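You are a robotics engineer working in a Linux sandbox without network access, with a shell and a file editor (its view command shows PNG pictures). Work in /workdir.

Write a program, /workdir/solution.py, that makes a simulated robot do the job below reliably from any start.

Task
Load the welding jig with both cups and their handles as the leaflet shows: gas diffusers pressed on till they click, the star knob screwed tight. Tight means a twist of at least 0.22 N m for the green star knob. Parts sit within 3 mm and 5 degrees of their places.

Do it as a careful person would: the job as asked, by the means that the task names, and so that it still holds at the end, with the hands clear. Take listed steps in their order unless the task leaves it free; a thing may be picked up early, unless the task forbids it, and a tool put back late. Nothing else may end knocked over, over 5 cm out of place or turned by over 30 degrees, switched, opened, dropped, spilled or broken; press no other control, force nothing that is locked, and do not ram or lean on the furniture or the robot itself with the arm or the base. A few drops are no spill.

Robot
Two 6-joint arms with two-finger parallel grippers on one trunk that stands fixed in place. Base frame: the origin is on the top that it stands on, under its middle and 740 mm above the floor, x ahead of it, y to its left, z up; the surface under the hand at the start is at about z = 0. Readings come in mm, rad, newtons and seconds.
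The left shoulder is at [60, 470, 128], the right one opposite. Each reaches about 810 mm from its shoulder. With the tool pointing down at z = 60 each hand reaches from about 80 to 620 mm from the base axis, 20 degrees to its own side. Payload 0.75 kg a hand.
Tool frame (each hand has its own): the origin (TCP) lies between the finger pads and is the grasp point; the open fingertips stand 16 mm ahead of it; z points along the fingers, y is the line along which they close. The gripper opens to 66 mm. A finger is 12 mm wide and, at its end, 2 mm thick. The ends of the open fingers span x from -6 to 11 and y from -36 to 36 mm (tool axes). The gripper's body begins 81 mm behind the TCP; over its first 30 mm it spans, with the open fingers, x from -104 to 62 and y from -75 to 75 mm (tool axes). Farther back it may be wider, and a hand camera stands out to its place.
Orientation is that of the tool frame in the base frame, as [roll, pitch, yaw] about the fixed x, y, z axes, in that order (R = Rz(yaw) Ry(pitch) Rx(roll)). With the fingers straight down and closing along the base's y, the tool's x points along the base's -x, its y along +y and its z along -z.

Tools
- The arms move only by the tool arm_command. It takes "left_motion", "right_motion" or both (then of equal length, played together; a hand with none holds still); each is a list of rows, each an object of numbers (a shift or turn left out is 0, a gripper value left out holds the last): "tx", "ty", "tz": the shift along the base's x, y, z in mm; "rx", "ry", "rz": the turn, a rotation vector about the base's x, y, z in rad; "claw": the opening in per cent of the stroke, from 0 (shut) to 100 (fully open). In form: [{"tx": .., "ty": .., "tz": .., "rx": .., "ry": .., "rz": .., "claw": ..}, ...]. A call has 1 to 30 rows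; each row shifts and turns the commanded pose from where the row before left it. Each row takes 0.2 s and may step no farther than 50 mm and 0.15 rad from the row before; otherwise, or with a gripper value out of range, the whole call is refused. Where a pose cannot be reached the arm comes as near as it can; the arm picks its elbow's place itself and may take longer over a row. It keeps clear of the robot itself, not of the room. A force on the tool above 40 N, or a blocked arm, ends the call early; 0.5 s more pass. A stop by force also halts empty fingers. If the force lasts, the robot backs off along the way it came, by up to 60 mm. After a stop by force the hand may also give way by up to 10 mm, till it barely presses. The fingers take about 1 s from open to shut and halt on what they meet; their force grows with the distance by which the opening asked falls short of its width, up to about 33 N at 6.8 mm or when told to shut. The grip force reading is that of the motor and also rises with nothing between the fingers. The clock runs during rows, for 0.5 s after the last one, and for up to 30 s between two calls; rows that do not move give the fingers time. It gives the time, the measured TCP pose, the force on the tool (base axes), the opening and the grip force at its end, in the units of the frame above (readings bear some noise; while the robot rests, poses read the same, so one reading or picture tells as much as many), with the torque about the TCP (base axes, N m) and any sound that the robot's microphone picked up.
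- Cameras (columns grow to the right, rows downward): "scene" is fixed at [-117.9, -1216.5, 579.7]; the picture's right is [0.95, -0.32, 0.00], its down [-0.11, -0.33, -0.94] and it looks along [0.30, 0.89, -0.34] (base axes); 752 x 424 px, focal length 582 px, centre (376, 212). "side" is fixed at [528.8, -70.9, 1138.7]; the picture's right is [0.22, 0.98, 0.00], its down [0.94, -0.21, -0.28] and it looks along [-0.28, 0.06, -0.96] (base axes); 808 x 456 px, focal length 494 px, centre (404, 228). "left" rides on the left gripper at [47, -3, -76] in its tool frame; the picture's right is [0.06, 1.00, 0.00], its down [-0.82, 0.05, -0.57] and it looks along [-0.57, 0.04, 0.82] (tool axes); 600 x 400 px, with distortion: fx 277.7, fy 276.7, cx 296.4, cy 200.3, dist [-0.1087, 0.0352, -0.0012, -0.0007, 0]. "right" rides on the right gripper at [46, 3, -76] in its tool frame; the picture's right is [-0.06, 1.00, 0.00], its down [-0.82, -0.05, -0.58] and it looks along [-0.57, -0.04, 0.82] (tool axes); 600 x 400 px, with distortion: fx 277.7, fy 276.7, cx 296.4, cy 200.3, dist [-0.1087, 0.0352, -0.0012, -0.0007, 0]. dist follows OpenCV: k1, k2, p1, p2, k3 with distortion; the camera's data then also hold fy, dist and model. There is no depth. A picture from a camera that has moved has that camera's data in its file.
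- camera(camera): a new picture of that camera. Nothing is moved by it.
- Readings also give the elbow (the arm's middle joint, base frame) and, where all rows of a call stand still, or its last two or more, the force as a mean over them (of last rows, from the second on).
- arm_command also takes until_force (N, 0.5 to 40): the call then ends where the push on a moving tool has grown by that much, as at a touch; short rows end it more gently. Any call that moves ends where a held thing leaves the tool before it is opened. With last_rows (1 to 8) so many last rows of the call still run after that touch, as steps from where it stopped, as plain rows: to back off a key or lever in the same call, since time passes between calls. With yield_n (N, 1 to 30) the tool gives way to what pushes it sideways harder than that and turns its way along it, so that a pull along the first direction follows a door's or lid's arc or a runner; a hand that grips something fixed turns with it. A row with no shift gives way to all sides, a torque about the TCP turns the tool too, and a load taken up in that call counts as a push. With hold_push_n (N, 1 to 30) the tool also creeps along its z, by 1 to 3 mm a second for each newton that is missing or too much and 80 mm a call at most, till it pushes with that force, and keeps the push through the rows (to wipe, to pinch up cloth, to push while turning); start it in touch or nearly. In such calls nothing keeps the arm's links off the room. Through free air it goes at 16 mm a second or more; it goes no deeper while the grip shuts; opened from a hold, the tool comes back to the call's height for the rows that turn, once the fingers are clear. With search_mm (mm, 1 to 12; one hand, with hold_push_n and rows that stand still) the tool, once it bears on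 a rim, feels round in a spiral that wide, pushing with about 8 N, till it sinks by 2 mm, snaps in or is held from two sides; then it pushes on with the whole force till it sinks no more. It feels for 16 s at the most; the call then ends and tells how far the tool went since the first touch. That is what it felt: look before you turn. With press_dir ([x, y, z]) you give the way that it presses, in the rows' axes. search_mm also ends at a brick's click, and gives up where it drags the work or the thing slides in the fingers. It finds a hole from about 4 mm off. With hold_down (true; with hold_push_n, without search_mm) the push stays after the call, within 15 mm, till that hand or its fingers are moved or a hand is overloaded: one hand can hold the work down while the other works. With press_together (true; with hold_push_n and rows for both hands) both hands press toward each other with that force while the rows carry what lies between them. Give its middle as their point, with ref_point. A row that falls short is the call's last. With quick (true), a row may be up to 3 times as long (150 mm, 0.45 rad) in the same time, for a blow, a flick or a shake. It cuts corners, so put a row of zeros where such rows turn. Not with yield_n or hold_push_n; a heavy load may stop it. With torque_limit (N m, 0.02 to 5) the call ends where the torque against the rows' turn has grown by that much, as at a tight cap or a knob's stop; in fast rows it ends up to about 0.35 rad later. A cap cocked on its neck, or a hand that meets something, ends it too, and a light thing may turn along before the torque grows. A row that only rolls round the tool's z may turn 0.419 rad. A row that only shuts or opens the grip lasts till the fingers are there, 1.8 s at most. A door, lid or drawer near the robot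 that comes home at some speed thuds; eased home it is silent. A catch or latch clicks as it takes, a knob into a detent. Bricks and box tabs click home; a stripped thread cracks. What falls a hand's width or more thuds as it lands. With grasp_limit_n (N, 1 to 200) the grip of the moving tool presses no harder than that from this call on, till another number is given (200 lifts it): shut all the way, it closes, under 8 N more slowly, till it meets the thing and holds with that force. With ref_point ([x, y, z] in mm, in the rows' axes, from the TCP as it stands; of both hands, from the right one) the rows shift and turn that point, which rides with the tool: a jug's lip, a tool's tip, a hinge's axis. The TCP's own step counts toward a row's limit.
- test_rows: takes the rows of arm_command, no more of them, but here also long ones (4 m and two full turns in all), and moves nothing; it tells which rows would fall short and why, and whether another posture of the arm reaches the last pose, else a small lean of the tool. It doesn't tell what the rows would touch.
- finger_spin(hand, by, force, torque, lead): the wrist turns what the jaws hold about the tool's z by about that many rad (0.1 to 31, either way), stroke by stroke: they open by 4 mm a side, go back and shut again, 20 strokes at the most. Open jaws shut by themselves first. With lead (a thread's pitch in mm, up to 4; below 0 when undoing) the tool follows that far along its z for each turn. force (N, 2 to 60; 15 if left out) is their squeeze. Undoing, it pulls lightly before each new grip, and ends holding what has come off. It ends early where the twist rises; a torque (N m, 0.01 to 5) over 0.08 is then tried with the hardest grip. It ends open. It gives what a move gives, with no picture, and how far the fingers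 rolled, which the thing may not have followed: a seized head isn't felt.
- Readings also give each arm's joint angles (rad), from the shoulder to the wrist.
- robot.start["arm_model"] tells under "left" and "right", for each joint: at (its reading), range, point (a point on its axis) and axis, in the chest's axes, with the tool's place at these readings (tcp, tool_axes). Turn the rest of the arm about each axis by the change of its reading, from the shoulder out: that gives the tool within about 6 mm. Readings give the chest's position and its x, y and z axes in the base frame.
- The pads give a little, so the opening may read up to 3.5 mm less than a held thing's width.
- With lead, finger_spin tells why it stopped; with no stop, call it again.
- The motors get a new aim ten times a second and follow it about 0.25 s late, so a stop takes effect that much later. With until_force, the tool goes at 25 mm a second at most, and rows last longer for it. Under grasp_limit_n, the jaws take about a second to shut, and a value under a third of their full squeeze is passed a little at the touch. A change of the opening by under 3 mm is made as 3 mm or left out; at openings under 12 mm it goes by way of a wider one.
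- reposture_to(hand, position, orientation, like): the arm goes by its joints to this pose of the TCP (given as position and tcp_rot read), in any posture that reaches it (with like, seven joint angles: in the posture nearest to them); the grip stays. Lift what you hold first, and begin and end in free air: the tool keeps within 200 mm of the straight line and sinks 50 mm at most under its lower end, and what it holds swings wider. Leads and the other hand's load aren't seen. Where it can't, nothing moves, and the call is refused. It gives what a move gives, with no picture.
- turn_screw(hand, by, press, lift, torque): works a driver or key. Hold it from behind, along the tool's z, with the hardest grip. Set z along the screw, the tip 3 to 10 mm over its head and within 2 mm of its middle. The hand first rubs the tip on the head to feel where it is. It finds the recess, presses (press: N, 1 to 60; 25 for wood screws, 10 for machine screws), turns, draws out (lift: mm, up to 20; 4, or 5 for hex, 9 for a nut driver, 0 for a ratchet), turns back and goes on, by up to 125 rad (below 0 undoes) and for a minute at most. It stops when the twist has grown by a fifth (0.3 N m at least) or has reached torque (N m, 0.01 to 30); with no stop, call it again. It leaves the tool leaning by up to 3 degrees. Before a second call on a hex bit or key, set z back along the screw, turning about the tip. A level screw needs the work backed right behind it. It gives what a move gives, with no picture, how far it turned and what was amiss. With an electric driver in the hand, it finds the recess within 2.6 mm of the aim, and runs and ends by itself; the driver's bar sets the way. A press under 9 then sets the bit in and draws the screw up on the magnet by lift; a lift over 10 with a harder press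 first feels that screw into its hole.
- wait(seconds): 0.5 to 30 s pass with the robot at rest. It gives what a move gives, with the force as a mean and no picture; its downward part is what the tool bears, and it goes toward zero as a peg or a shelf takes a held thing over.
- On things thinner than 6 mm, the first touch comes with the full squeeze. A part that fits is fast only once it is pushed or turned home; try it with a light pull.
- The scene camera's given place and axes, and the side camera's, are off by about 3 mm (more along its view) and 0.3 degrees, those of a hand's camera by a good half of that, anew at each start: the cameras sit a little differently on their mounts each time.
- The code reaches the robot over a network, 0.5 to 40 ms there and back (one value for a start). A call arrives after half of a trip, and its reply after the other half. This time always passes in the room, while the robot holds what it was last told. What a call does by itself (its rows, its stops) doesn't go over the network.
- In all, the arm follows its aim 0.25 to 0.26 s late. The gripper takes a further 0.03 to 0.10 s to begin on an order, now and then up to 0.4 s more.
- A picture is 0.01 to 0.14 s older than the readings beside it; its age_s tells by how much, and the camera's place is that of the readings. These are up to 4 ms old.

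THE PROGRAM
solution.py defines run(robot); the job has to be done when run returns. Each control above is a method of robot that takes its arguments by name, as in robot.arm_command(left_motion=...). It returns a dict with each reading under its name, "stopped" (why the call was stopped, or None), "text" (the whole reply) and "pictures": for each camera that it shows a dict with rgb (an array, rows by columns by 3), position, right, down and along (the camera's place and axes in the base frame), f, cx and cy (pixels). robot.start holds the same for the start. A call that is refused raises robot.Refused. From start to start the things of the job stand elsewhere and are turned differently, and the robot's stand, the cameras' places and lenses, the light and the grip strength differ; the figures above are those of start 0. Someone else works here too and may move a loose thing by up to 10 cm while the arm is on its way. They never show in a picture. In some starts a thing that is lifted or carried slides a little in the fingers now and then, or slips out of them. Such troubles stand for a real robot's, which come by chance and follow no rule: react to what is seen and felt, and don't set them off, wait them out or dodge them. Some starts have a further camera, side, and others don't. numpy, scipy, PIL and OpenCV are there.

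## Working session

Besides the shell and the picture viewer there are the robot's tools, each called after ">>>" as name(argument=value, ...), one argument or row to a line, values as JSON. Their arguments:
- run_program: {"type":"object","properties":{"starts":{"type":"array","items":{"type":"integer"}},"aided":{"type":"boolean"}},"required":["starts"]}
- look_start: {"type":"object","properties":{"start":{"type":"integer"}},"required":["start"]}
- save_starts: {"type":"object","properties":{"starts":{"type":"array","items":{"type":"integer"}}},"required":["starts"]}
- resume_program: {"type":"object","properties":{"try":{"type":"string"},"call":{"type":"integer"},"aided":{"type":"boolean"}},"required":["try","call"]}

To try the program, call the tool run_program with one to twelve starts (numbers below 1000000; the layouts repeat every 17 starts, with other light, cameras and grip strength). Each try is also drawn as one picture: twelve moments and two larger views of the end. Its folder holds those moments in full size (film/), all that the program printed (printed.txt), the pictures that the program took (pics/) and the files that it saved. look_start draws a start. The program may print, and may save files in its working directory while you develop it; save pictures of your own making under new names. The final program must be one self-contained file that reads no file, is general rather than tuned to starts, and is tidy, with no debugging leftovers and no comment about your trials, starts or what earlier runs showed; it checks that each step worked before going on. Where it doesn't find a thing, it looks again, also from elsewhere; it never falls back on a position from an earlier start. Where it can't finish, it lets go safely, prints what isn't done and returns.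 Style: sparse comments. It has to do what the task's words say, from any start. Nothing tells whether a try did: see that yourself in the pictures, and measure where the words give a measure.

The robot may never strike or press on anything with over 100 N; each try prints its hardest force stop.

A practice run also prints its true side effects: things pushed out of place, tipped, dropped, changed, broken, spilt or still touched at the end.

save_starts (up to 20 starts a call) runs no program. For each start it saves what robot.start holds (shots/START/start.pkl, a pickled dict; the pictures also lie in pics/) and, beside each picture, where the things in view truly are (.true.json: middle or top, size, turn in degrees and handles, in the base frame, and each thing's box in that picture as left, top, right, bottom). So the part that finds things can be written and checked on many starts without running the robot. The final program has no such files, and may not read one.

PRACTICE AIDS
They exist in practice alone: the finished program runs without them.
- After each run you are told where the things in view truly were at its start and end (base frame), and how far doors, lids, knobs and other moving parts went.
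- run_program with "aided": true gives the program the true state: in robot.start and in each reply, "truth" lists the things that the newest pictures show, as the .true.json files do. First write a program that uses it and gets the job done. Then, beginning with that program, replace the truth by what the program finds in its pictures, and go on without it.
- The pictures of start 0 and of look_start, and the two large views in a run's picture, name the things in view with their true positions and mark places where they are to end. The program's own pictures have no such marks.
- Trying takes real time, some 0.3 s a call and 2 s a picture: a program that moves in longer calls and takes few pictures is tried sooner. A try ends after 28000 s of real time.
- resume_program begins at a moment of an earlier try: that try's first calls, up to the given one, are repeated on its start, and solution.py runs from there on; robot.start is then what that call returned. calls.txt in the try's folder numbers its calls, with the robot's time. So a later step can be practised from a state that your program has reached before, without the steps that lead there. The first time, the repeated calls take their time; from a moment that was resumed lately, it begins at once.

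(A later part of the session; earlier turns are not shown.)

```bash
cd /workdir && ls -la . src dev && cat src/a_geom.py src/b_shapes.py src/c_parts.py
```

```text
.:
total 72
drwxr-xr-x  9 agent agent  4096 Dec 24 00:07 .
drwxr-xr-x 22 root  root   4096 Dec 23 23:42 ..
drwxr-xr-x  2 agent agent  4096 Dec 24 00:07 __pycache__
drwxr-xr-x  2 agent agent  4096 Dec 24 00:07 dev
drwxr-xr-x  2 agent agent  4096 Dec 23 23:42 pics
drwxr-xr-x 11 agent agent  4096 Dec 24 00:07 runs
drwxr-xr-x 19 agent agent  4096 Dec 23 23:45 shots
-rw-r--r--  1 agent agent 36533 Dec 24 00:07 solution.py
drwxr-xr-x  2 agent agent  4096 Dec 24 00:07 src
drwxr-xr-x  3 agent agent  4096 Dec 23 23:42 start0

dev:
total 88
drwxr-xr-x 2 agent agent 4096 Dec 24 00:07 .
drwxr-xr-x 9 agent agent 4096 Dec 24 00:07 ..
-rw-r--r-- 1 agent agent 1029 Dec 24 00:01 ba0.py
-rw-r--r-- 1 agent agent 3144 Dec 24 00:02 ba1.py
-rw-r--r-- 1 agent agent 1382 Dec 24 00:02 ba2.py
-rw-r--r-- 1 agent agent 1390 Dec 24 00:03 ba3.py
-rw-r--r-- 1 agent agent 1589 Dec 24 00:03 ba4.py
-rw-r--r-- 1 agent agent 3743 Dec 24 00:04 ba5.py
-rw-r--r-- 1 agent agent 1891 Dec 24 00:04 ba6.py
-rw-r--r-- 1 agent agent 1874 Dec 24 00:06 ba7.py
-rw-r--r-- 1 agent agent 1599 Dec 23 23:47 base0.py
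-rw-r--r-- 1 agent agent 3274 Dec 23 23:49 base1.py
-rwxr-xr-x 1 agent agent  111 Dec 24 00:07 build.sh
-rw-r--r-- 1 agent agent  948 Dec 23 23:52 fric.py
-rw-r--r-- 1 agent agent 1562 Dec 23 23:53 fric2.py
-rw-r--r-- 1 agent agent  989 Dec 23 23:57 fric3.py
-rw-r--r-- 1 agent agent 1213 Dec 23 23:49 kin.py
-rw-r--r-- 1 agent agent 2153 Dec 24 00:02 lib.py
-rw-r--r-- 1 agent agent 1009 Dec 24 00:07 logwrap.py
-rw-r--r-- 1 agent agent  927 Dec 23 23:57 plot.py
-rw-r--r-- 1 agent agent  629 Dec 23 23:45 sheet.py
-rw-r--r-- 1 agent agent 1838 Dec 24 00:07 t1.py

src:
total 60
drwxr-xr-x 2 agent agent  4096 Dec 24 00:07 .
drwxr-xr-x 9 agent agent  4096 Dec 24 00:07 ..
-rw-r--r-- 1 agent agent  1665 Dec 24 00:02 a_geom.py
-rw-r--r-- 1 agent agent  4199 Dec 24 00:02 b_shapes.py
-rw-r--r-- 1 agent agent  5909 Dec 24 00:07 c_parts.py
-rw-r--r-- 1 agent agent  8442 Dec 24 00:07 d_vision.py
-rw-r--r-- 1 agent agent  1117 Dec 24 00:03 e_kin.py
-rw-r--r-- 1 agent agent 10551 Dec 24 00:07 f_arm.py
-rw-r--r-- 1 agent agent  1803 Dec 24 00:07 g_bench.py
"""Loads cup jig 417: nests, blocks, diffusers, cups, handles, discs, bar, collar, star knob.

The arms' readings are only roughly true, so every grasp and every fit is steered by the hand
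camera: edge models of the jig and of the parts give their poses relative to the hand.
Lengths are in mm, angles in rad; a pose is a 4 x 4 matrix.
"""
import itertools

import cv2
import numpy as np
from scipy.spatial import ConvexHull
from scipy.spatial.transform import Rotation

norm = np.linalg.norm
inv = np.linalg.inv
UP = np.array([0.0, 0.0, 1.0])


# ---------------------------------------------------------------- poses

def shift(x=0.0, y=0.0, z=0.0):
    T = np.eye(4)
    T[:3, 3] = x, y, z
    return T


def turn(x=0.0, y=0.0, z=0.0):
    T = np.eye(4)
    T[:3, :3] = cv2.Rodrigues(np.array([x, y, z], float))[0]
    return T


def from_twist(t):
    return shift(*t[:3]) @ turn(*t[3:6])


def rotvec(T):
    return Rotation.from_matrix(T[:3, :3]).as_rotvec()


def to_twist(T):
    return np.r_[T[:3, 3], rotvec(T)]


def gap(A, B):
    """Shift and turn, in the outer axes, that take pose A to pose B."""
    return np.r_[B[:3, 3] - A[:3, 3], rotvec(B[:3, :3] @ A[:3, :3].T)]


def moved(A, step):
    B = turn(*step[3:]) @ A
    B[:3, 3] = A[:3, 3] + step[:3]
    return B


def apply(T, P):
    return np.asarray(P) @ T[:3, :3].T + T[:3, 3]


def wrap(angle, period=2 * np.pi):
    return (angle + period / 2) % period - period / 2


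def yaw_of(T):
    return np.arctan2(T[1, 0], T[0, 0])


def tilt_of(T):
    return np.arccos(np.clip(T[2, 2], -1, 1))


def ramp(x, zero, one):
    return np.clip((x - zero) / (one - zero), 0, 1)


DOWN = turn(y=np.pi)


# ---------------------------------------------------------------- shapes

class Solid:
    """A convex body, with points sampled along its edges."""

    def __init__(self, corners, tone=None, spacing=1.5):
        hull = ConvexHull(np.asarray(corners, float))
        self.corners, self.tone = hull.points[hull.vertices], tone
        self.planes = np.unique(hull.equations.round(5), axis=0)
        self.centre = (self.corners.min(0) + self.corners.max(0)) / 2
        self.radius = norm(self.corners - self.centre, axis=1).max()
        rows = []
        for face, k in np.argwhere(hull.neighbors > np.arange(len(hull.neighbors))[:, None]) if tone else ():
            n1, n2 = hull.equations[[face, hull.neighbors[face, k]], :3]
            if n1 @ n2 < 0.9999:
                a, b = hull.points[np.delete(hull.simplices[face], k)]
                length = norm(b - a)
                count = max(1, round(length / spacing))
                at = a + (np.arange(count)[:, None] + 0.5) / count * (b - a)
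                rows.append(np.c_[at, np.tile(np.r_[(b - a) / length, n1, n2, length / count], (count, 1))])
        self.edges = np.vstack(rows) if rows else np.zeros((0, 13))

    def outline(self, eye):
        """Rows of point, tangent, outward direction and length along the silhouette."""
        e = self.edges
        ray = eye - e[:, :3]
        e = e[((ray * e[:, 6:9]).sum(1) > 0) != ((ray * e[:, 9:12]).sum(1) > 0)]
        out = np.cross(e[:, 3:6], eye - e[:, :3])
        out *= (np.sign((out * (e[:, 6:9] + e[:, 9:12])).sum(1)) / (norm(out, axis=1) + 1e-9))[:, None]
        return np.c_[e[:, :6], out, e[:, 12]]

    def hides(self, eye, P, grow=0.0, far=1.0):
        """Which sight lines from eye to P (prolonged far times) pass through the body."""
        ray, to = P - eye, self.centre - eye
        near = to @ to - (ray @ to) ** 2 / (ray * ray).sum(1) < (self.radius + 2 * abs(grow)) ** 2
        if near.any():
            slope = ray[near] @ self.planes[:, :3].T + 1e-12
            t = (grow - self.planes[:, :3] @ eye - self.planes[:, 3]) / slope
            near[near] = np.where(slope < 0, t, 0).max(1, initial=0) < np.where(slope > 0, t, far).min(1, initial=far)
        return near

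    def distance(self, P):
        return (P @ self.planes[:, :3].T + self.planes[:, 3]).max(1)


def box(x, y, z, tone=None, spacing=1.5):
    return Solid(list(itertools.product(x, y, z)), tone, spacing)


def circle(r, z, at=(0, 0), count=None, phase=0.0):
    a = phase + np.linspace(0, 2 * np.pi, count or int(np.clip(4 * r, 28, 72)), endpoint=False)
    return np.c_[at[0] + r * np.cos(a), at[1] + r * np.sin(a), np.full(len(a), z)]


def lathe(profile, tone=None, at=(0, 0), count=None, phase=0.0):
    count = count or len(circle(max(r for r, _ in profile), 0))
    return Solid(np.vstack([circle(r, z, at, count, phase) for r, z in profile]), tone)


def ring(r, z, tone, at=(0, 0)):
    """A level circular edge on a part's face, such as the mouth of a hole."""
    out = circle(1, 0, count=len(circle(r, 0)))
    length = np.full(len(out), 2 * np.pi * r / len(out))
    return np.c_[circle(r, z, at), np.cross(UP, out), out, length], tone


class Shape:
    def __init__(self, solids, marks=()):
        self.solids, self.marks = list(solids), list(marks)
        self.corners = np.vstack([s.corners for s in self.solids])

    def hides(self, eye, P, grow=0.0, far=1.0):
        return np.any([s.hides(eye, P, grow, far) for s in self.solids], axis=0)

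    def edges(self, eye):
        """The edges that show from eye, as (rows, tone) pairs."""
        found = []
        for solid in self.solids:
            if solid.tone:
                e = solid.outline(eye)
                for other in self.solids:
                    if other is not solid and len(e):
                        far = 9.0 if other.tone == solid.tone else 1.0
                        e = e[~other.hides(eye, e[:, :3] + 0.5 * e[:, 6:9] + 0.01 * (eye - e[:, :3]), far=far)]
                found.append((e, solid.tone))
        for e, tone in self.marks:
            if eye[2] > e[0, 2] + 10:
                found.append((e[~self.hides(eye, e[:, :3] + 0.3 * UP)], tone))
        return found


# The jig's frame is the world frame: origin on the bench under the stud, the nipples at +x.
PLATE_TOP, STUD_TOP = 14.3, 135.0
STATION, BLOCK_AT, HANDLE_AT, NIPPLE = 60.0, 105.5, 98.7, (43.8, 100.1)
SIDES = (1, -1)


def jig_shape():
    z = PLATE_TOP
    solids = [box((-65, 65), (-145, 145), (0, z), "plate", 3),
              lathe([(4, z + 8), (4, STUD_TOP - 1.2), (2.8, STUD_TOP)], "any"), lathe([(8, z), (8, z + 9)])]
    for s in SIDES:
        at = NIPPLE[0], s * NIPPLE[1]
        solids += [lathe([(8.6, z), (8.6, z + 4.8)], "brass", at, 6),
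                   lathe([(4, z + 4.8), (4, z + 16.4), (3, z + 17.4)], "brass", at)]
    return Shape(solids, [ring(4.8, z + 0.8, "dark", (52 * a, 132.1 * b)) for a in SIDES for b in SIDES])


def block_shape():
    wall = (13, 24), (6.7, 24), (6.7, 42), (9, 45), (13, 45)
    back = (15, 24), (7, 24), (7, 45), (15, 45)
    return Shape([box((-15, 15), (-13, 13), (0, 24), "blue"),
                  Solid([(x, y, z) for y in (-6.7, 6.7) for x, z in back], "blue"),
                  *(Solid([(x, s * y, z) for x in (-15, 15) for y, z in wall], "blue") for s in SIDES)])


def handle_shape():
    """The handle as it lies on the bench: its back at +x, its legs at +y and -y."""
    bend = [(5.5 + 8 * np.sin(a), 11 + 8 * np.cos(a), np.sin(a), np.cos(a)) for a in np.linspace(0, np.pi / 2, 4)]
    path = [(-13.5, 19, 0, 1)] + bend
    path += [(x, -y, nx, -ny) for x, y, nx, ny in path[::-1]]
    return Shape(Solid([(x - d * nx, y - d * ny, z) for x, y, nx, ny in ends for d in (0, 2) for z in (0, 12)], "grey")
                 for ends in zip(path, path[1:]))


def knob_shape():
    lobe = [(r, s * w, z) for r, w in ((15.5, 5), (20.9, 2.65)) for s in SIDES for z in (10, 24)]
    return Shape([lathe([(8, 0), (8, 10)]), lathe([(16.5, 10), (16.5, 24)], "green"),
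                  *(Solid(apply(turn(z=k * 2 * np.pi / 7), lobe), "green") for k in range(7))], [ring(4.2, 24, "dark")])


def leaflet_shape():
    """Its frame lies at the middle of the lower edge; the sheet leans back toward +x."""
    sheet = Solid([(x + d, y, z) for x, z in ((0, 1), (134, 265)) for d in (0, 1.5) for y in (-210, 210)], "plate", 6)
    return Shape([sheet, Solid([(x, y, z) for x, z in ((8, 0), (193, 0), (120, 220)) for y in (-200, 200)])])


TIP = np.array([3.4, 0.0, 15.7])
STROKE = 66.0


def finger_shape(opening, tone=None):
    """Both fingers in the tool frame, from sections of depth, half width, inner and outer face."""
    sections = (0, 5, 0, 2.2), (30, 12.3, 1.2, 10.8), (56, 22, 2.3, 21), (97, 30, 4, 24)
    return Shape(Solid([(TIP[0] + a * w, s * (opening / 2 + y), TIP[2] - depth)
                        for depth, w, *faces in sections[k:k + 2] for y in faces for a in SIDES], None if k else tone)
                 for s in SIDES for k in range(3))


def finger_screen(opening):
    """What the fingers hide from the hand camera, with their round roots."""
    roots = [box((-5, 22), (s * opening / 2, s * (opening / 2 + 30)), (-85, -42)) for s in SIDES]
    return Shape(finger_shape(opening).solids + roots)


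GRIPPER_BODY = [box((-25, 30), (-76, 76), (-130, -81)), box((25, 62), (-18, 18), (-105, -66)),
                Solid([(x, y, z) for y in (-26, 26) for x, z in
                       ((-25, -100), (-60, -81), (-80, -81), (-104, -105), (-104, -140), (-25, -150))]),
                box((-35, 35), (-35, 35), (-235, -130))]
JIG, LEAFLET = jig_shape(), leaflet_shape()


class Kind:
    """A sort of part. period: the turn that maps it onto itself (0 if round); width, grip_z: where it is held;
    travel: how far it sinks from first touch to its seat."""

    def __init__(self, name, shape, tone, period, width, grip_z, travel, seats):
        self.name, self.shape, self.tone, self.period = name, shape, tone, period
        self.width, self.grip_z, self.travel, self.seats = width, grip_z, travel, seats
        self.height = shape.corners[:, 2].max()
        self.radius = norm(shape.corners[:, :2], axis=1).max()


def stations(z):
    return [shift(0, s * STATION, PLATE_TOP + z) for s in SIDES]


def outward(y, z):
    return [shift(0, s * y, PLATE_TOP + z) @ turn(z=s * np.pi / 2) for s in SIDES]


NEST = Kind("copper nest", Shape([lathe([(29, 0), (29, 18)], "copper")]), "copper", 0, 58, 6, 9, stations(0))
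BLOCK = Kind("blue handle block", block_shape(), "blue", 2 * np.pi, 26, 22, 9, outward(BLOCK_AT, 0))
DIFFUSER = Kind("gas diffuser", Shape([lathe([(9, 0), (9, 23)], "brass"),
                                       lathe([(8, 23), (8, 50), (6.5, 53)], "brass")]),
                "brass", 0, 18, 16, 12.6, [shift(NIPPLE[0], s * NIPPLE[1], PLATE_TOP + 4.8) for s in SIDES])
CUP = Kind("steel cup", Shape([lathe([(25, 0), (25, 62)])], [ring(24.6, 62, "ridge")]),
           "grey", 0, 50, 44, 8, stations(10))
HANDLE = Kind("cup handle", handle_shape(), "grey", 2 * np.pi, 38, 3, 21,
              [T @ turn(x=np.pi / 2) @ shift(z=-6) for T in outward(HANDLE_AT, 43)])
DISC = Kind("red pressure disc", Shape([lathe([(21, 0), (23, 6)]), lathe([(25, 6), (25, 16)], "red"),
                                        lathe([(7, 16), (7, 30.5), (5.5, 32)], "red")]),
            "red", 0, 14, 20, 6, stations(66))
BAR = Kind("grey clamp bar", Shape([box((-80, 80), (-13, 13), (0, 12), "grey")],
                                   [ring(r, 12, "any", (x, 0)) for r, x in ((7.7, -60), (4.7, 0), (7.7, 60))]),
           "grey", np.pi, 26, 3.5, STUD_TOP - PLATE_TOP - 82, [shift(z=PLATE_TOP + 82) @ turn(z=np.pi / 2)])
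COLLAR = Kind("brass collar", Shape([lathe([(11, 0), (11, 12)], "brass")], [ring(4.5, 12, "dark")]),
              "brass", 0, 22, 3.5, STUD_TOP - PLATE_TOP - 94, [shift(z=PLATE_TOP + 94)])
KNOB = Kind("green star knob", knob_shape(), "green", 2 * np.pi / 7, 40, 13, STUD_TOP - PLATE_TOP - 106,
            [shift(z=PLATE_TOP + 106)])
LEAFLET_ORDER = NEST, BLOCK, DIFFUSER, CUP, HANDLE, DISC, BAR, COLLAR, KNOB
```

```bash
cd /workdir && cat src/d_vision.py src/e_kin.py
```

```text
# ---------------------------------------------------------------- vision

BENCH_CHROMA = np.array([0.19, 0.23])


def chroma(rgb):
    logs = np.log(rgb + 8.0)
    return logs[..., 0] - logs[..., 1], logs[..., 1] - logs[..., 2]


def likeness(tone, rgb, level):
    """How well white-balanced colours fit a material, from 0 to 1; level is the bench's brightness."""
    a, b = chroma(rgb)
    light = rgb.mean(-1) / level
    if tone == "red":
        return ramp(a - 0.8 * np.maximum(b, 0), 0.2, 0.6)
    if tone == "green":
        return ramp(-a, 0.1, 0.5) * ramp(b, 0.0, 0.25)
    if tone == "blue":
        return ramp(-a - b, 0.15, 0.6) * ramp(-b, 0.0, 0.15)
    if tone == "copper":
        return ramp(a + 0.5 * b, 0.45, 0.8) * ramp(a - 0.3 * b, 0.1, 0.25) * ramp(b - 0.4 * a, -0.05, 0.15)
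    if tone == "brass":
        return ramp(b, 0.3, 0.55) * ramp(a - 0.25 * b, 0.42, 0.28) * ramp(a, -0.1, 0.05)
    if tone == "plate":
        return ramp(a + b, 0.4, 0.2) * ramp(a + b, -0.4, -0.2) * ramp(light, 0.4, 0.9)
    if tone == "grey":
        return ramp(a + b, 0.42, 0.22) * ramp(a + b, -0.4, -0.2) * ramp(a, -0.3, -0.15)
    if tone == "dark":
        return ramp(np.log(light + 0.05), 0.5, -1.3)
    raise ValueError(tone)


class View:
    """One picture with its camera; pose is the camera's place in the base frame."""

    def __init__(self, picture):
        self.rgb = picture["rgb"].astype(np.float32)
        self.size = np.array(self.rgb.shape[1::-1])
        self.focal = np.array([picture["f"], picture.get("fy", picture["f"])])
        self.centre = np.array([picture["cx"], picture["cy"]]) - 0.5
        self.dist = np.array(picture.get("dist", np.zeros(5)), float)
        self.pose = shift(*picture["position"])
        self.pose[:3, :3] = Rotation.from_matrix(np.c_[picture["right"], picture["down"], picture["along"]]).as_matrix()
        self.level = 85.0
        self.screens = []

    def project(self, P):
        x, y = (P[..., i] / np.maximum(P[..., 2], 1.0) for i in (0, 1))
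        k1, k2, p1, p2, _ = self.dist
        r2 = np.minimum(x * x + y * y, 4.0)
        k = 1 + k1 * r2 + k2 * r2 * r2
        u = x * k + 2 * p1 * x * y + p2 * (r2 + 2 * x * x)
        v = y * k + p1 * (r2 + 2 * y * y) + 2 * p2 * x * y
        return np.stack([u, v], -1) * self.focal + self.centre

    def shows(self, P, border=3.0, screens=()):
        """Which points (camera frame) lie in the picture and behind neither finger nor screen."""
        uv = self.project(P)
        ok = (P[:, 2] > 0.4 * norm(P[:, :2], axis=1)) & ((uv > border) & (uv < self.size - 1 - border)).all(1)
        for shape, T in [*self.screens, *screens]:
            if ok.any():
                back = inv(T)
                ok[ok] = ~shape.hides(back[:3, 3], apply(back, P[ok]), grow=1.0)
        return ok

    def sample(self, uv):
        uv = uv.astype(np.float32)
        return cv2.remap(self.rgb, uv[..., 0], uv[..., 1], cv2.INTER_LINEAR, borderMode=cv2.BORDER_REPLICATE)


class Trace:
    """The edges of a shape at pose T (camera frame), and the picture's evidence across each of them."""

    STEP = 0.5

    def __init__(self, view, shape, T, reach, screens=()):
        groups = shape.edges(inv(T)[:3, 3])
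        e = np.vstack([rows for rows, _ in groups])
        tones = np.concatenate([[tone] * len(rows) for rows, tone in groups])
        seen = view.shows(apply(T, e[:, :3]), screens=screens)
        e, self.tones = e[seen], tones[seen]
        self.points = e[:, :3]
        self.uv = view.project(apply(T, self.points))
        if len(e) == 0:
            return
        slope = np.stack([view.project(apply(T, self.points + d)) - self.uv for d in np.eye(3) * 0.01], -1) * 100
        along = np.einsum("nij,nj->ni", slope, e[:, 3:6])
        pixels = norm(along, axis=1) + 1e-9
        along /= pixels[:, None]
        self.normal = along[:, ::-1] * [1, -1]
        self.normal *= np.sign(np.einsum("ni,nij,nj->n", self.normal, slope, e[:, 6:9]))[:, None]
        g = np.einsum("ni,nij->nj", self.normal, slope)
        self.jacobian = np.c_[g, np.cross(self.points, g)]
        self.weight = np.minimum(pixels * e[:, 9], 6.0) / 6.0
        self.offsets = np.arange(-reach - 3, reach + 3.01, self.STEP)
        line = self.uv[:, None] + self.offsets[None, :, None] * self.normal[:, None]
        colours = sum(view.sample(line + k * along[:, None]) for k in (-1.2, 0, 1.2)) / 3
        colours = cv2.GaussianBlur(colours, (7, 1), 1.0)
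        self.contrast = norm(np.gradient(colours, axis=1), axis=2) / (colours.mean(2) + 0.3 * view.level)
        self.slope = norm(np.gradient(colours, axis=1), axis=2)
        gate = np.ones_like(self.contrast)
        for tone in set(self.tones):
            rows = self.tones == tone
            if tone == "ridge":
                light = colours[rows].mean(2)
                crest = np.maximum(light - np.maximum(np.roll(light, 4, 1), np.roll(light, -4, 1)), 0)
                self.contrast[rows] = crest / (light + 0.3 * view.level) * 0.6
                self.slope[rows] = 2 * light - np.roll(light, 3, 1) - np.roll(light, -3, 1)
            elif tone != "any":
                fits = likeness(tone, colours[rows], view.level)
                gate[rows] = ramp(np.roll(fits, 4, 1) - np.roll(fits, -4, 1), 0.03, 0.3)
        self.evidence = gate * self.contrast / (self.contrast + 0.05)
        self.evidence[:, :6] = self.evidence[:, -6:] = 0

    def peaks(self):
        """Offset and strength of the three best edge candidates across each point."""
        s = self.slope
        left, right = np.roll(s, 1, 1), np.roll(s, -1, 1)
        strength = np.where((s >= left) & (s > right), ramp(self.evidence, 0.2, 0.8), 0)
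        at = self.offsets + self.STEP * 0.5 * (right - left) / np.maximum(2 * s - left - right, 1e-6)
        best = np.argsort(-strength, axis=1)[:, :3]
        return np.take_along_axis(at, best, 1).clip(-200, 200), np.take_along_axis(strength, best, 1)


class Fit:
    """Pose of a shape in the camera frame. spread (6 x k) spans how far the guess may be off."""

    def __init__(self, view, shape, guess, spread, screens=(), tries=300):
        spread = np.diag(spread) if np.ndim(spread) == 1 else spread
        self.pose, self.support, self.length, self.info = guess, 0.0, 0.0, np.zeros((6, 6))
        trace = Trace(view, shape, guess, 1, screens)
        if len(trace.uv) < 12:
            return
        reach = float(np.clip(2.5 * np.percentile(norm(trace.jacobian @ spread, axis=1), 80), 4, 45))
        x = np.zeros(spread.shape[1])
        for stage, reach in enumerate((reach, min(reach, 6), 3)):
            trace = Trace(view, shape, self.pose, reach, screens)
            if len(trace.uv) < 12:
                return
            at, strength = trace.peaks()
            J = trace.jacobian @ spread
            starts = np.zeros((1, len(x)))
            if stage == 0 and reach > 5:
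                starts = np.vstack([starts, np.random.default_rng(0).normal(size=(tries, len(x)))])
                miss = at[None] - (starts @ J.T)[..., None]
                score = (strength / (1 + (miss / (0.15 * reach)) ** 2)).max(2) @ trace.weight
                starts = starts[np.r_[0, np.argsort(-score)[:6]]]
            widths = np.geomspace(max(0.25 * reach, 1.0), 0.7, 8 if stage == 0 else 4)
            runs = [self.descend(J, at, strength, trace.weight, x, dx, widths) for dx in starts]
            _, dx, weight, miss = max(runs, key=lambda run: run[0])
            x = x + dx
            self.pose = guess @ from_twist(spread @ x)
        self.trace, self.miss = trace, miss
        self.hit = (np.abs(miss) < 1.2) & (weight > 0.05 * trace.weight)
        self.length = 6 * trace.weight.sum()
        self.support = trace.weight[self.hit].sum() / trace.weight.sum()
        self.info = trace.jacobian.T @ (trace.jacobian * weight[:, None])
        self.strain = norm(x)

    @staticmethod
    def descend(J, at, strength, length, x, dx, widths):
        rows = np.arange(len(J))
        for width in widths:
            miss = at - (J @ dx)[:, None]
            pull = strength / (1 + (miss / width) ** 2) ** 2
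            best = pull.argmax(1)
            miss, weight = miss[rows, best], pull[rows, best] * length * (0.7 / width) ** 2
            dx = dx + np.linalg.solve(J.T @ (J * weight[:, None]) + np.eye(len(x)), J.T @ (weight * miss) - x - dx)
        return weight.sum() - 0.5 * (x + dx) @ (x + dx), dx, weight, miss


# ---------------------------------------------------------------- kinematics

UPPER_ARM = np.array([59.55, 0.0, 300.0])
FOREARM, HAND = 300.0, 199.7


def forward(shoulder, q):
    T = shift(*shoulder) @ turn(z=q[0]) @ turn(y=q[1]) @ shift(*UPPER_ARM) @ turn(y=q[2]) @ shift(z=FOREARM)
    return T @ turn(z=q[3]) @ turn(y=q[4]) @ turn(z=q[5]) @ shift(z=HAND)


def inverse(shoulder, T):
    """Joint angles for a tool pose, or None where it is out of reach."""
    wrist = T[:3, 3] - HAND * T[:3, 2] - shoulder
    upper, crank = norm(UPPER_ARM), np.arctan2(UPPER_ARM[0], UPPER_ARM[2])
    cos = (wrist @ wrist - upper ** 2 - FOREARM ** 2) / (2 * upper * FOREARM)
    if abs(cos) >= 1:
        return None
    bend, heading = np.arccos(cos), np.arctan2(wrist[1], wrist[0])
    lean = np.arctan2(norm(wrist[:2]), wrist[2]) - np.arctan2(FOREARM * np.sin(bend), upper + FOREARM * cos)
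    M = (turn(z=heading) @ turn(y=lean + bend)).T @ T
    return np.array([heading, lean - crank, bend + crank, np.arctan2(M[1, 2], M[0, 2]),
                     np.arccos(np.clip(M[2, 2], -1, 1)), np.arctan2(M[2, 1], -M[2, 0])])
```

```bash
cd /workdir && cat src/f_arm.py src/g_bench.py dev/t1.py dev/logwrap.py dev/lib.py dev/build.sh
```

```text
class Trouble(Exception):
    """A step did not work out."""


def joint_lag(q):
    """How far each joint rests beyond its command after moving forward (row 0) or backward (row 1)."""
    upper, fore = np.sin(q[1] + 0.2), np.sin(q[1] + q[2])
    return np.array([[-2.7, 0.5 + 5 * upper, -1, -3.5, -4.5, -5],
                     [2.7, 22 * upper + 21 * fore, 4 + 12 * fore, 3.5, 4.5, 5]]) / 1000


class Arm:
    """One arm, steered in the jig's frame. It learns its own errors from pictures of the jig."""

    # joint zeros, base shift and turn, camera mount shift and turn, sag of shoulder and elbow
    DOUBT = np.array([0.005, 0.03, 0.03, 0.05, 0.05, 0.05, 25, 25, 8, 0.002, 0.002, 0.06,
                      1.2, 1.2, 2, 0.003, 0.003, 0.003, 0.004, 0.004])
    SCATTER = np.array([0.35, 0.35, 0.35, 0.0018, 0.0018, 0.0018])

    def __init__(self, robot, name):
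        self.robot, self.name = robot, name
        self.side = 1 if name == "left" else -1
        start = robot.start
        self.shoulder = np.round(np.add(start["chest position"], start["arm_model"][name]["point"][1]))
        self.note(start)
        self.command = self.read
        self.given_mount = inv(self.read) @ View(start["pictures"][name]).pose
        self.rough_base = np.eye(4)
        self.errors = np.zeros(len(self.DOUBT))
        self.covariance = np.diag(self.DOUBT ** 2)
        self.sightings = []
        self.trim = np.eye(4)
        self.extra_lag = np.zeros((2, 6))
        self.gain, self.level = np.ones(3, np.float32), 85.0

    # ---- state

    def note(self, reply):
        self.reply = reply
        self.read = shift(*reply[self.name + "_position"])
        self.read[:3, :3] = Rotation.from_euler("xyz", reply[self.name + "_tcp_rot"]).as_matrix()
        self.q = inverse(self.shoulder, self.read)
        if self.q is None:
            self.q = np.delete(reply[self.name + "_joint angles"], 2) * [-self.side, 1, 1, -self.side, 1, -self.side]
        self.opening = reply[self.name + "_finger_gap"]

    def base(self, errors=None):
        return from_twist((self.errors if errors is None else errors)[6:12]) @ self.rough_base

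    def mount(self, errors=None):
        return self.given_mount @ from_twist((self.errors if errors is None else errors)[12:18])

    @staticmethod
    def joint_errors(q, errors):
        fore = np.sin(q[1] + q[2])
        return errors[:6] + [0, errors[18] * (np.sin(q[1] + 0.2) + fore), errors[19] * fore, 0, 0, 0]

    def model(self, q, errors=None):
        errors = self.errors if errors is None else errors
        return self.base(errors) @ forward(self.shoulder, q + self.joint_errors(q, errors))

    @property
    def pose(self):
        return self.model(self.q) @ self.trim

    @property
    def foot(self):
        return apply(self.base(), self.shoulder)

    def joints_for(self, T):
        q = inverse(self.shoulder, inv(self.base()) @ T @ inv(self.trim))
        return None if q is None else q - self.joint_errors(q - self.errors[:6], self.errors)

    def ease(self, T):
        """How far (rad) the nearest joint stays from its limit at tool pose T; below 0 if out of reach."""
        q = self.joints_for(T)
        if q is None:
            return -1.0
        return min((q - [-2.9, -1.7, 0.5, -2.0, 0.25, -2.98]).min(), ([2.9, 1.19, 3.0, 2.0, 2.15, 2.98] - q).min())

    # ---- self-calibration

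    def look(self):
        view = View(self.robot.camera(camera=self.name)["pictures"][self.name])
        view.rgb *= self.gain
        view.level = self.level
        view.screens = [(finger_screen(self.opening), inv(self.mount()))]
        view.pose = self.pose @ self.mount()
        return view

    def sighting_error(self, q, seen, errors):
        """q is None for a sighting of the fingers."""
        camera = self.mount(errors) if q is None else self.model(q, errors) @ self.mount(errors)
        return to_twist(inv(camera @ seen))

    def sighting_slope(self, q, seen):
        now = self.sighting_error(q, seen, self.errors)
        steps = np.diag(self.DOUBT * 1e-3)
        return now, np.array([self.sighting_error(q, seen, self.errors + s) - now for s in steps]).T / np.diag(steps)

    def scatter(self, q):
        T = self.model(q)
        return np.array([to_twist(T @ from_twist(s) @ inv(T)) for s in np.diag(self.SCATTER)]).T

    def jig_spread(self):
        _, J = self.sighting_slope(self.q, inv(self.model(self.q) @ self.mount()))
        S = 1.5 * self.scatter(self.q)
        return np.linalg.cholesky(J @ self.covariance @ J.T + S @ S.T + 1e-10 * np.eye(6))

    def learn(self, q, fit):
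        """Takes in a fit of the jig at joint angles q, or of the fingers (q is None)."""
        S = np.diag([0.3, 0.3, 0.3, 0.002, 0.002, 0.002]) if q is None else self.scatter(q)
        weight = np.linalg.solve(np.eye(6) + fit.info @ S @ S.T, fit.info)
        self.sightings.append([q, fit.pose, weight, None])
        early = len(self.sightings) <= 12
        for _ in range(2 if early else 1):
            for sighting in self.sightings if early else self.sightings[-1:]:
                error, J = self.sighting_slope(*sighting[:2])
                sighting[3] = J.T @ sighting[2] @ np.c_[J, J @ self.errors - error]
            total = sum(sighting[3] for sighting in self.sightings)
            self.covariance = inv(total[:, :-1] + np.diag(self.DOUBT ** -2.0))
            self.errors = self.covariance @ total[:, -1]

    # ---- motion

    def call(self, tool, **arguments):
        self.note(getattr(self.robot, tool)(**arguments))
        return self.reply

    def anchor(self):
        """Makes the commanded pose known exactly. Only in free air."""
        position = self.read[:3, 3] + 4 * UP
        angles = Rotation.from_matrix(self.read[:3, :3]).as_euler("xyz")
        self.command = shift(z=4) @ self.read
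        self.call("reposture_to", hand=self.name, position=position.tolist(), orientation=angles.tolist())

    def rows_to(self, commands):
        rows, last = [], self.command
        for command in commands:
            step = gap(last, command)
            count = int(max(norm(step[:3]) / 49, norm(step[3:]) / 0.148)) + 1
            rows += [dict(zip(("tx", "ty", "tz", "rx", "ry", "rz"), (step / count).tolist())) for _ in range(count)]
            last = command
        return rows

    def play(self, commands, opening=None, rest=0, **options):
        """Sends commanded poses (as the robot reads them) row by row."""
        rows = self.rows_to(commands) + [{"tx": 0.0} for _ in range(rest)]
        if opening is not None:
            rows[0]["claw"] = float(np.clip(100 * opening / STROKE, 0, 100))
        for first in range(0, len(rows), 30):
            reply = self.call("arm_command", **{self.name + "_motion": rows[first:first + 30]}, **options)
            if reply["stopped"] or "out of reach" in reply["text"]:
                self.command = self.read
                raise Trouble(f"the {self.name} arm stopped: {reply['stopped'] or 'out of reach'}")
        self.command = commands[-1] if commands else self.command

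    def command_for(self, q, way):
        """The command that brings the joints to rest at q, each moving its way (1, -1, or 0 to stay)."""
        forth, back = joint_lag(q) + self.extra_lag
        return forward(self.shoulder, q - (forth + back) / 2 - way * (forth - back) / 2)

    def follow(self, path, free=True, **options):
        """Moves through joint positions, leading each joint by its friction."""
        at, way, run, commands = self.q.copy(), np.zeros(6), np.zeros(6), []
        for q in path:
            moving = np.abs(q - at) > 0.0005
            now = np.where(moving, np.sign(q - at), way)
            run = np.where(now == way, run, 0) + np.abs(q - at) * moving
            at, way = np.where(moving, q, at), now
            commands.append(self.command_for(q, way))
        before = self.q
        self.play(commands, **options)
        if free:
            miss = np.clip(self.q - path[-1], -0.006, 0.006)
            telling = (run > 0.004) | (np.abs(self.q - before) > 0.002) | (miss * way < -0.001)
            self.extra_lag += 0.35 * miss * telling * [way > 0, way < 0]

    def glide(self, poses, **options):
        path = [self.joints_for(T) for T in poses]
        if any(q is None for q in path):
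            raise Trouble(f"the {self.name} arm cannot reach")
        self.follow(path, **options)

    def line(self, T, step=25.0, **options):
        start = self.pose
        way = gap(start, T)
        count = int(max(norm(way[:3]) / step, norm(way[3:]) / 0.12)) + 1
        self.glide([moved(start, way * k / count) for k in range(1, count + 1)], **options)

    def settle(self, T, tolerance=0.35, point=TIP, tries=7):
        """Nudges until point (tool frame) is where tool pose T puts it."""
        for _ in range(tries):
            way = gap(self.pose @ shift(*point), T @ shift(*point))
            if norm(way[:3] * [1, 1, 0.4]) < tolerance and norm(way[3:]) < 0.012:
                return
            self.glide([T])

    def polar(self, T):
        """Heading, radius and height about the shoulder, two leans, and the roll of the hand."""
        x, y, _ = T[:3, 3] - self.foot
        heading = np.arctan2(y, x)
        local = turn(z=-heading) @ T
        axis = np.cross(-UP, local[:3, 2])
        lean = axis / (norm(axis) + 1e-12) * np.arccos(np.clip(-local[2, 2], -1, 1))
        roll = -yaw_of(turn(*-lean) @ local @ DOWN.T)
        q = self.joints_for(T)
        near = roll if q is None else q[5]
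        return np.array([heading, np.hypot(x, y), T[2, 3], lean[0], lean[1], near + wrap(roll - near)])

    def from_polar(self, heading, radius, z, sideways=0.0, inward=0.0, roll=0.0):
        return (shift(*self.foot[:2]) @ turn(z=heading) @ shift(radius, 0, z)
                @ turn(sideways, inward) @ turn(z=-roll) @ DOWN)

    def arc(self, start, end):
        """Poses round the shoulder from start to end; the hand leans outward where it could not reach otherwise."""
        a, b = self.polar(start), self.polar(end)
        d = b - a
        length = norm([d[0] * (a[1] + b[1]) / 2, d[1], d[2]])
        count = int(max(length / 42, norm([d[0] - d[5], d[3], d[4]]) / 0.13, abs(d[0]) / 0.15)) + 1
        poses = []
        for k in range(1, count):
            leaning = (self.from_polar(*(a + d * k / count - [0, 0, 0, 0, lean, 0])) for lean in np.arange(0, 0.7, 0.05))
            poses.append(next((T for T in leaning if self.ease(T) > -0.04), None))
        return [T for T in poses if T is not None] + [end]


def from_above(view, z, xs, ys):
    """The picture laid onto the level plane at height z, and where that plane shows."""
    X, Y = np.meshgrid(xs, ys, indexing="ij")
    P = apply(inv(view.pose), np.stack([X, Y, np.full(X.shape, z)], -1))
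    return view.sample(view.project(P)), view.shows(P.reshape(-1, 3)).reshape(X.shape)


def balance(arm, view):
    """Sets the camera's white balance and brightness by the bench top."""
    colours = cv2.GaussianBlur(view.rgb[:130], (0, 0), 2).reshape(-1, 3)
    a, b = chroma(colours)
    brown = colours[(a + b > 0.22) & (a + b < 0.8)]
    if len(brown) > 2000:
        a, b = np.median(chroma(brown), axis=1)
        change = np.exp([BENCH_CHROMA[0] - a, 0, b - BENCH_CHROMA[1]]).astype(np.float32)
        arm.gain, view.rgb = arm.gain * change, view.rgb * change
        arm.level = view.level = float(np.median(brown))


def spot_plate(view):
    """Rough pose of the jig's plate: the best light rectangle of its size on the bench."""
    cell = 5.0
    xs, ys = np.arange(-50, 600, cell), np.arange(-450, 450, cell)
    colours, seen = from_above(view, PLATE_TOP, xs, ys)
    plate = ((likeness("plate", colours, view.level) - 0.5) * seen).astype(np.float32)
    X, Y = np.meshgrid(*[np.arange(-40, 41) * cell] * 2, indexing="ij")
    found = []
    for yaw in np.radians(np.arange(-90, 90, 4)):
        u, v = np.abs(X * np.cos(yaw) + Y * np.sin(yaw)), np.abs(Y * np.cos(yaw) - X * np.sin(yaw))
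        pattern = 2.0 * ((u < 65) & (v < 145)) - ((u < 95) & (v < 175))
        score = cv2.filter2D(plate, -1, pattern.astype(np.float32), borderType=cv2.BORDER_CONSTANT)
        i, j = np.unravel_index(score.argmax(), score.shape)
        found.append((score[i, j], xs[i], ys[j], yaw))
    _, x, y, yaw = max(found)
    return shift(x, y) @ turn(z=yaw)


def sight(arm, view):
    fit = Fit(view, JIG, inv(arm.model(arm.q) @ arm.mount()), arm.jig_spread(), tries=600)
    if fit.support > .7 and fit.length > 200: arm.learn(arm.q, fit)
    dbg('jig', arm.name, fit.support, fit.length, getattr(fit,'strain',0), arm.errors.copy(), np.sqrt(np.diag(arm.covariance)), arm.q, fit.pose)
def run(robot):
    arms = [Arm(robot, n) for n in ("left", "right")]
    for a in arms:
        a.anchor()
        a.glide(a.arc(a.pose, shift(255, a.side*250, 280) @ turn(z=-a.side*np.pi/2) @ DOWN), rest=1)
    rng=np.random.default_rng(0)
    for a in arms:
        v = a.look(); balance(a, v)
        a.rough_base = inv(spot_plate(v))
        sight(a, v)
        v.screens=[]; f=Fit(v, finger_shape(a.opening,'any'), inv(a.mount()), [1.5,1.5,2,.002,.002,.002]); a.learn(None,f)
        s=a.side
        for x,y,z,yaw,pitch in [(0,130,200,-1.57,0),(-20,100,190,-.2,0.),(0,120,170,-2.6,0),(0,150,120,-1.57,-.5)]:
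            a.glide(a.arc(a.pose, shift(x,s*y,z)@turn(z=s*yaw)@turn(y=pitch)@DOWN), rest=1)
            v=a.look(); sight(a,v)
        for k in range(6):
            T=shift(rng.uniform(-30,30),s*rng.uniform(90,130),100)@turn(z=-s*rng.uniform(0,1.5))@DOWN
            a.line(shift(z=25)@T); a.line(T,step=10); E=[gap(a.pose,T)]
            for i in range(6):
                a.glide([T]); E.append(gap(a.pose,T))
            dbg('settle',np.array(E)*[1,1,1,1000,1000,1000],a.extra_lag*1000)
        a.line(shift(z=100)@a.pose)
        for x,y,z in [(70,210,290),(210,190,290),(340,190,290),(440,230,280),(480,480,280),(350,480,290),(230,480,290)]:
            T=a.base()@shift(x,s*y,z)@DOWN
            if a.ease(T)<0: dbg('skip',x,y); continue
            a.glide(a.arc(a.pose,T),rest=1)
            v=a.look(); sight(a,v); dbg('survey',a.name,a.pose@a.mount(),a.mount(),a.gain,a.level,a.base())


import pickle, time, traceback
class Log:
    def __init__(s,robot):
        s.r=robot; s.start=robot.start; s.Refused=robot.Refused; s.log=[('start',{},s.slim(robot.start))]; s.notes=[]
    def slim(s,r):
        d={k:v for k,v in r.items() if k!='pictures'}
        d['pictures']={c:{k:v for k,v in p.items() if k!='rgb'} for c,p in r.get('pictures',{}).items()}
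        return d
    def __getattr__(s,name):
        def call(**kw):
            t=time.time(); r=getattr(s.r,name)(**kw); d=s.slim(r); d['wall']=time.time()-t; d['cpu']=time.process_time()
            d['stack']=[f.name for f in traceback.extract_stack()[4:-1]]; s.log.append((name,kw,d)); return r
        return call
_run=run
def dbg(tag,*a,**k):
    LOG.notes.append((len(LOG.log)-1,tag,a,k))
def run(robot):
    global LOG
    np.set_printoptions(precision=2,suppress=True,linewidth=200)
    LOG=Log(robot)
    try: _run(LOG)
    finally:
        pickle.dump(LOG.log,open('log.pkl','wb')); pickle.dump(LOG.notes,open('notes.pkl','wb'))
import glob,json,pickle,sys,os,time
sys.path.insert(0,'/workdir/dev')
for f in sorted(glob.glob('/workdir/src/[a-y]_*.py')): exec(compile(open(f).read(),f,'exec'))
from sheet import sheet
from plot import plots
np.set_printoptions(precision=2,suppress=True,linewidth=200)
def load(png):
    d=json.load(open(png[:-4]+'.json')); d['rgb']=cv2.imread(png)[...,::-1].copy(); return d
def runpics(run):
    """(file, picture dict, last reading, truth) for each camera call"""
    L=pickle.load(open(run+'/log.pkl','rb'))
    fs=sorted((f for f in glob.glob(run+'/pics/*.png') if '/000_' not in f),key=lambda f:int(os.path.basename(f).split('_')[0])); out=[]; last=L[0][2]
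    for name,kw,r in L[1:]:
        if name=='camera': out.append((fs[len(out)],kw['camera'],last,r.get('truth')))
        elif 'left_position' in r: last=r
    return out
def readpose(r,side):
    T=shift(*r[side+'_position']); T[:3,:3]=Rotation.from_euler('xyz',r[side+'_tcp_rot']).as_matrix(); return T
def overlay(view,items,z=2,crop=None,text=None,size=None):
    """items: Fit | (shape,T) | points(camera frame)"""
    pts=[]
    for it in items:
        if isinstance(it,Fit):
            if hasattr(it,'trace'): pts+=[(u,(0,255,0) if h else (0,0,255)) for u,h in zip(view.project(apply(it.pose,it.trace.points)),it.hit)]
        elif isinstance(it,tuple): pts+=[(u,(255,255,0)) for u in Trace(view,it[0],it[1],1).uv]
        else: pts+=[(u,(255,0,255)) for u in view.project(it)]
    if crop=='auto' and pts:
        U=np.array([p[0] for p in pts]); c=(U.min(0)+U.max(0))/2; r=(U.max(0)-U.min(0)).max()/2+8; crop=(c[0]-r,c[1]-r,c[0]+r,c[1]+r)
    if crop is None or crop=='auto': crop=(0,0,*view.size)
    if size: z=size/(crop[2]-crop[0])
    M=np.array([[z,0,-z*crop[0]],[0,z,-z*crop[1]]],float)
    im=cv2.warpAffine(np.clip(view.rgb[...,::-1],0,255).astype('u1'),M,(round(z*(crop[2]-crop[0])),round(z*(crop[3]-crop[1]))),flags=cv2.INTER_CUBIC)
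    for u,c in pts:
        if np.abs(u).max()<5000: cv2.circle(im,tuple(int(v) for v in np.round((M@np.r_[u,1])*16)),12,c,-1,cv2.LINE_AA,4)
    if text: cv2.putText(im,text,(3,13),0,.42,(255,255,255),1,cv2.LINE_AA)
    return im
#!/bin/bash
cd /workdir; cat src/[a-y]_*.py $1 dev/logwrap.py > solution.py; python3 -m py_compile solution.py
```

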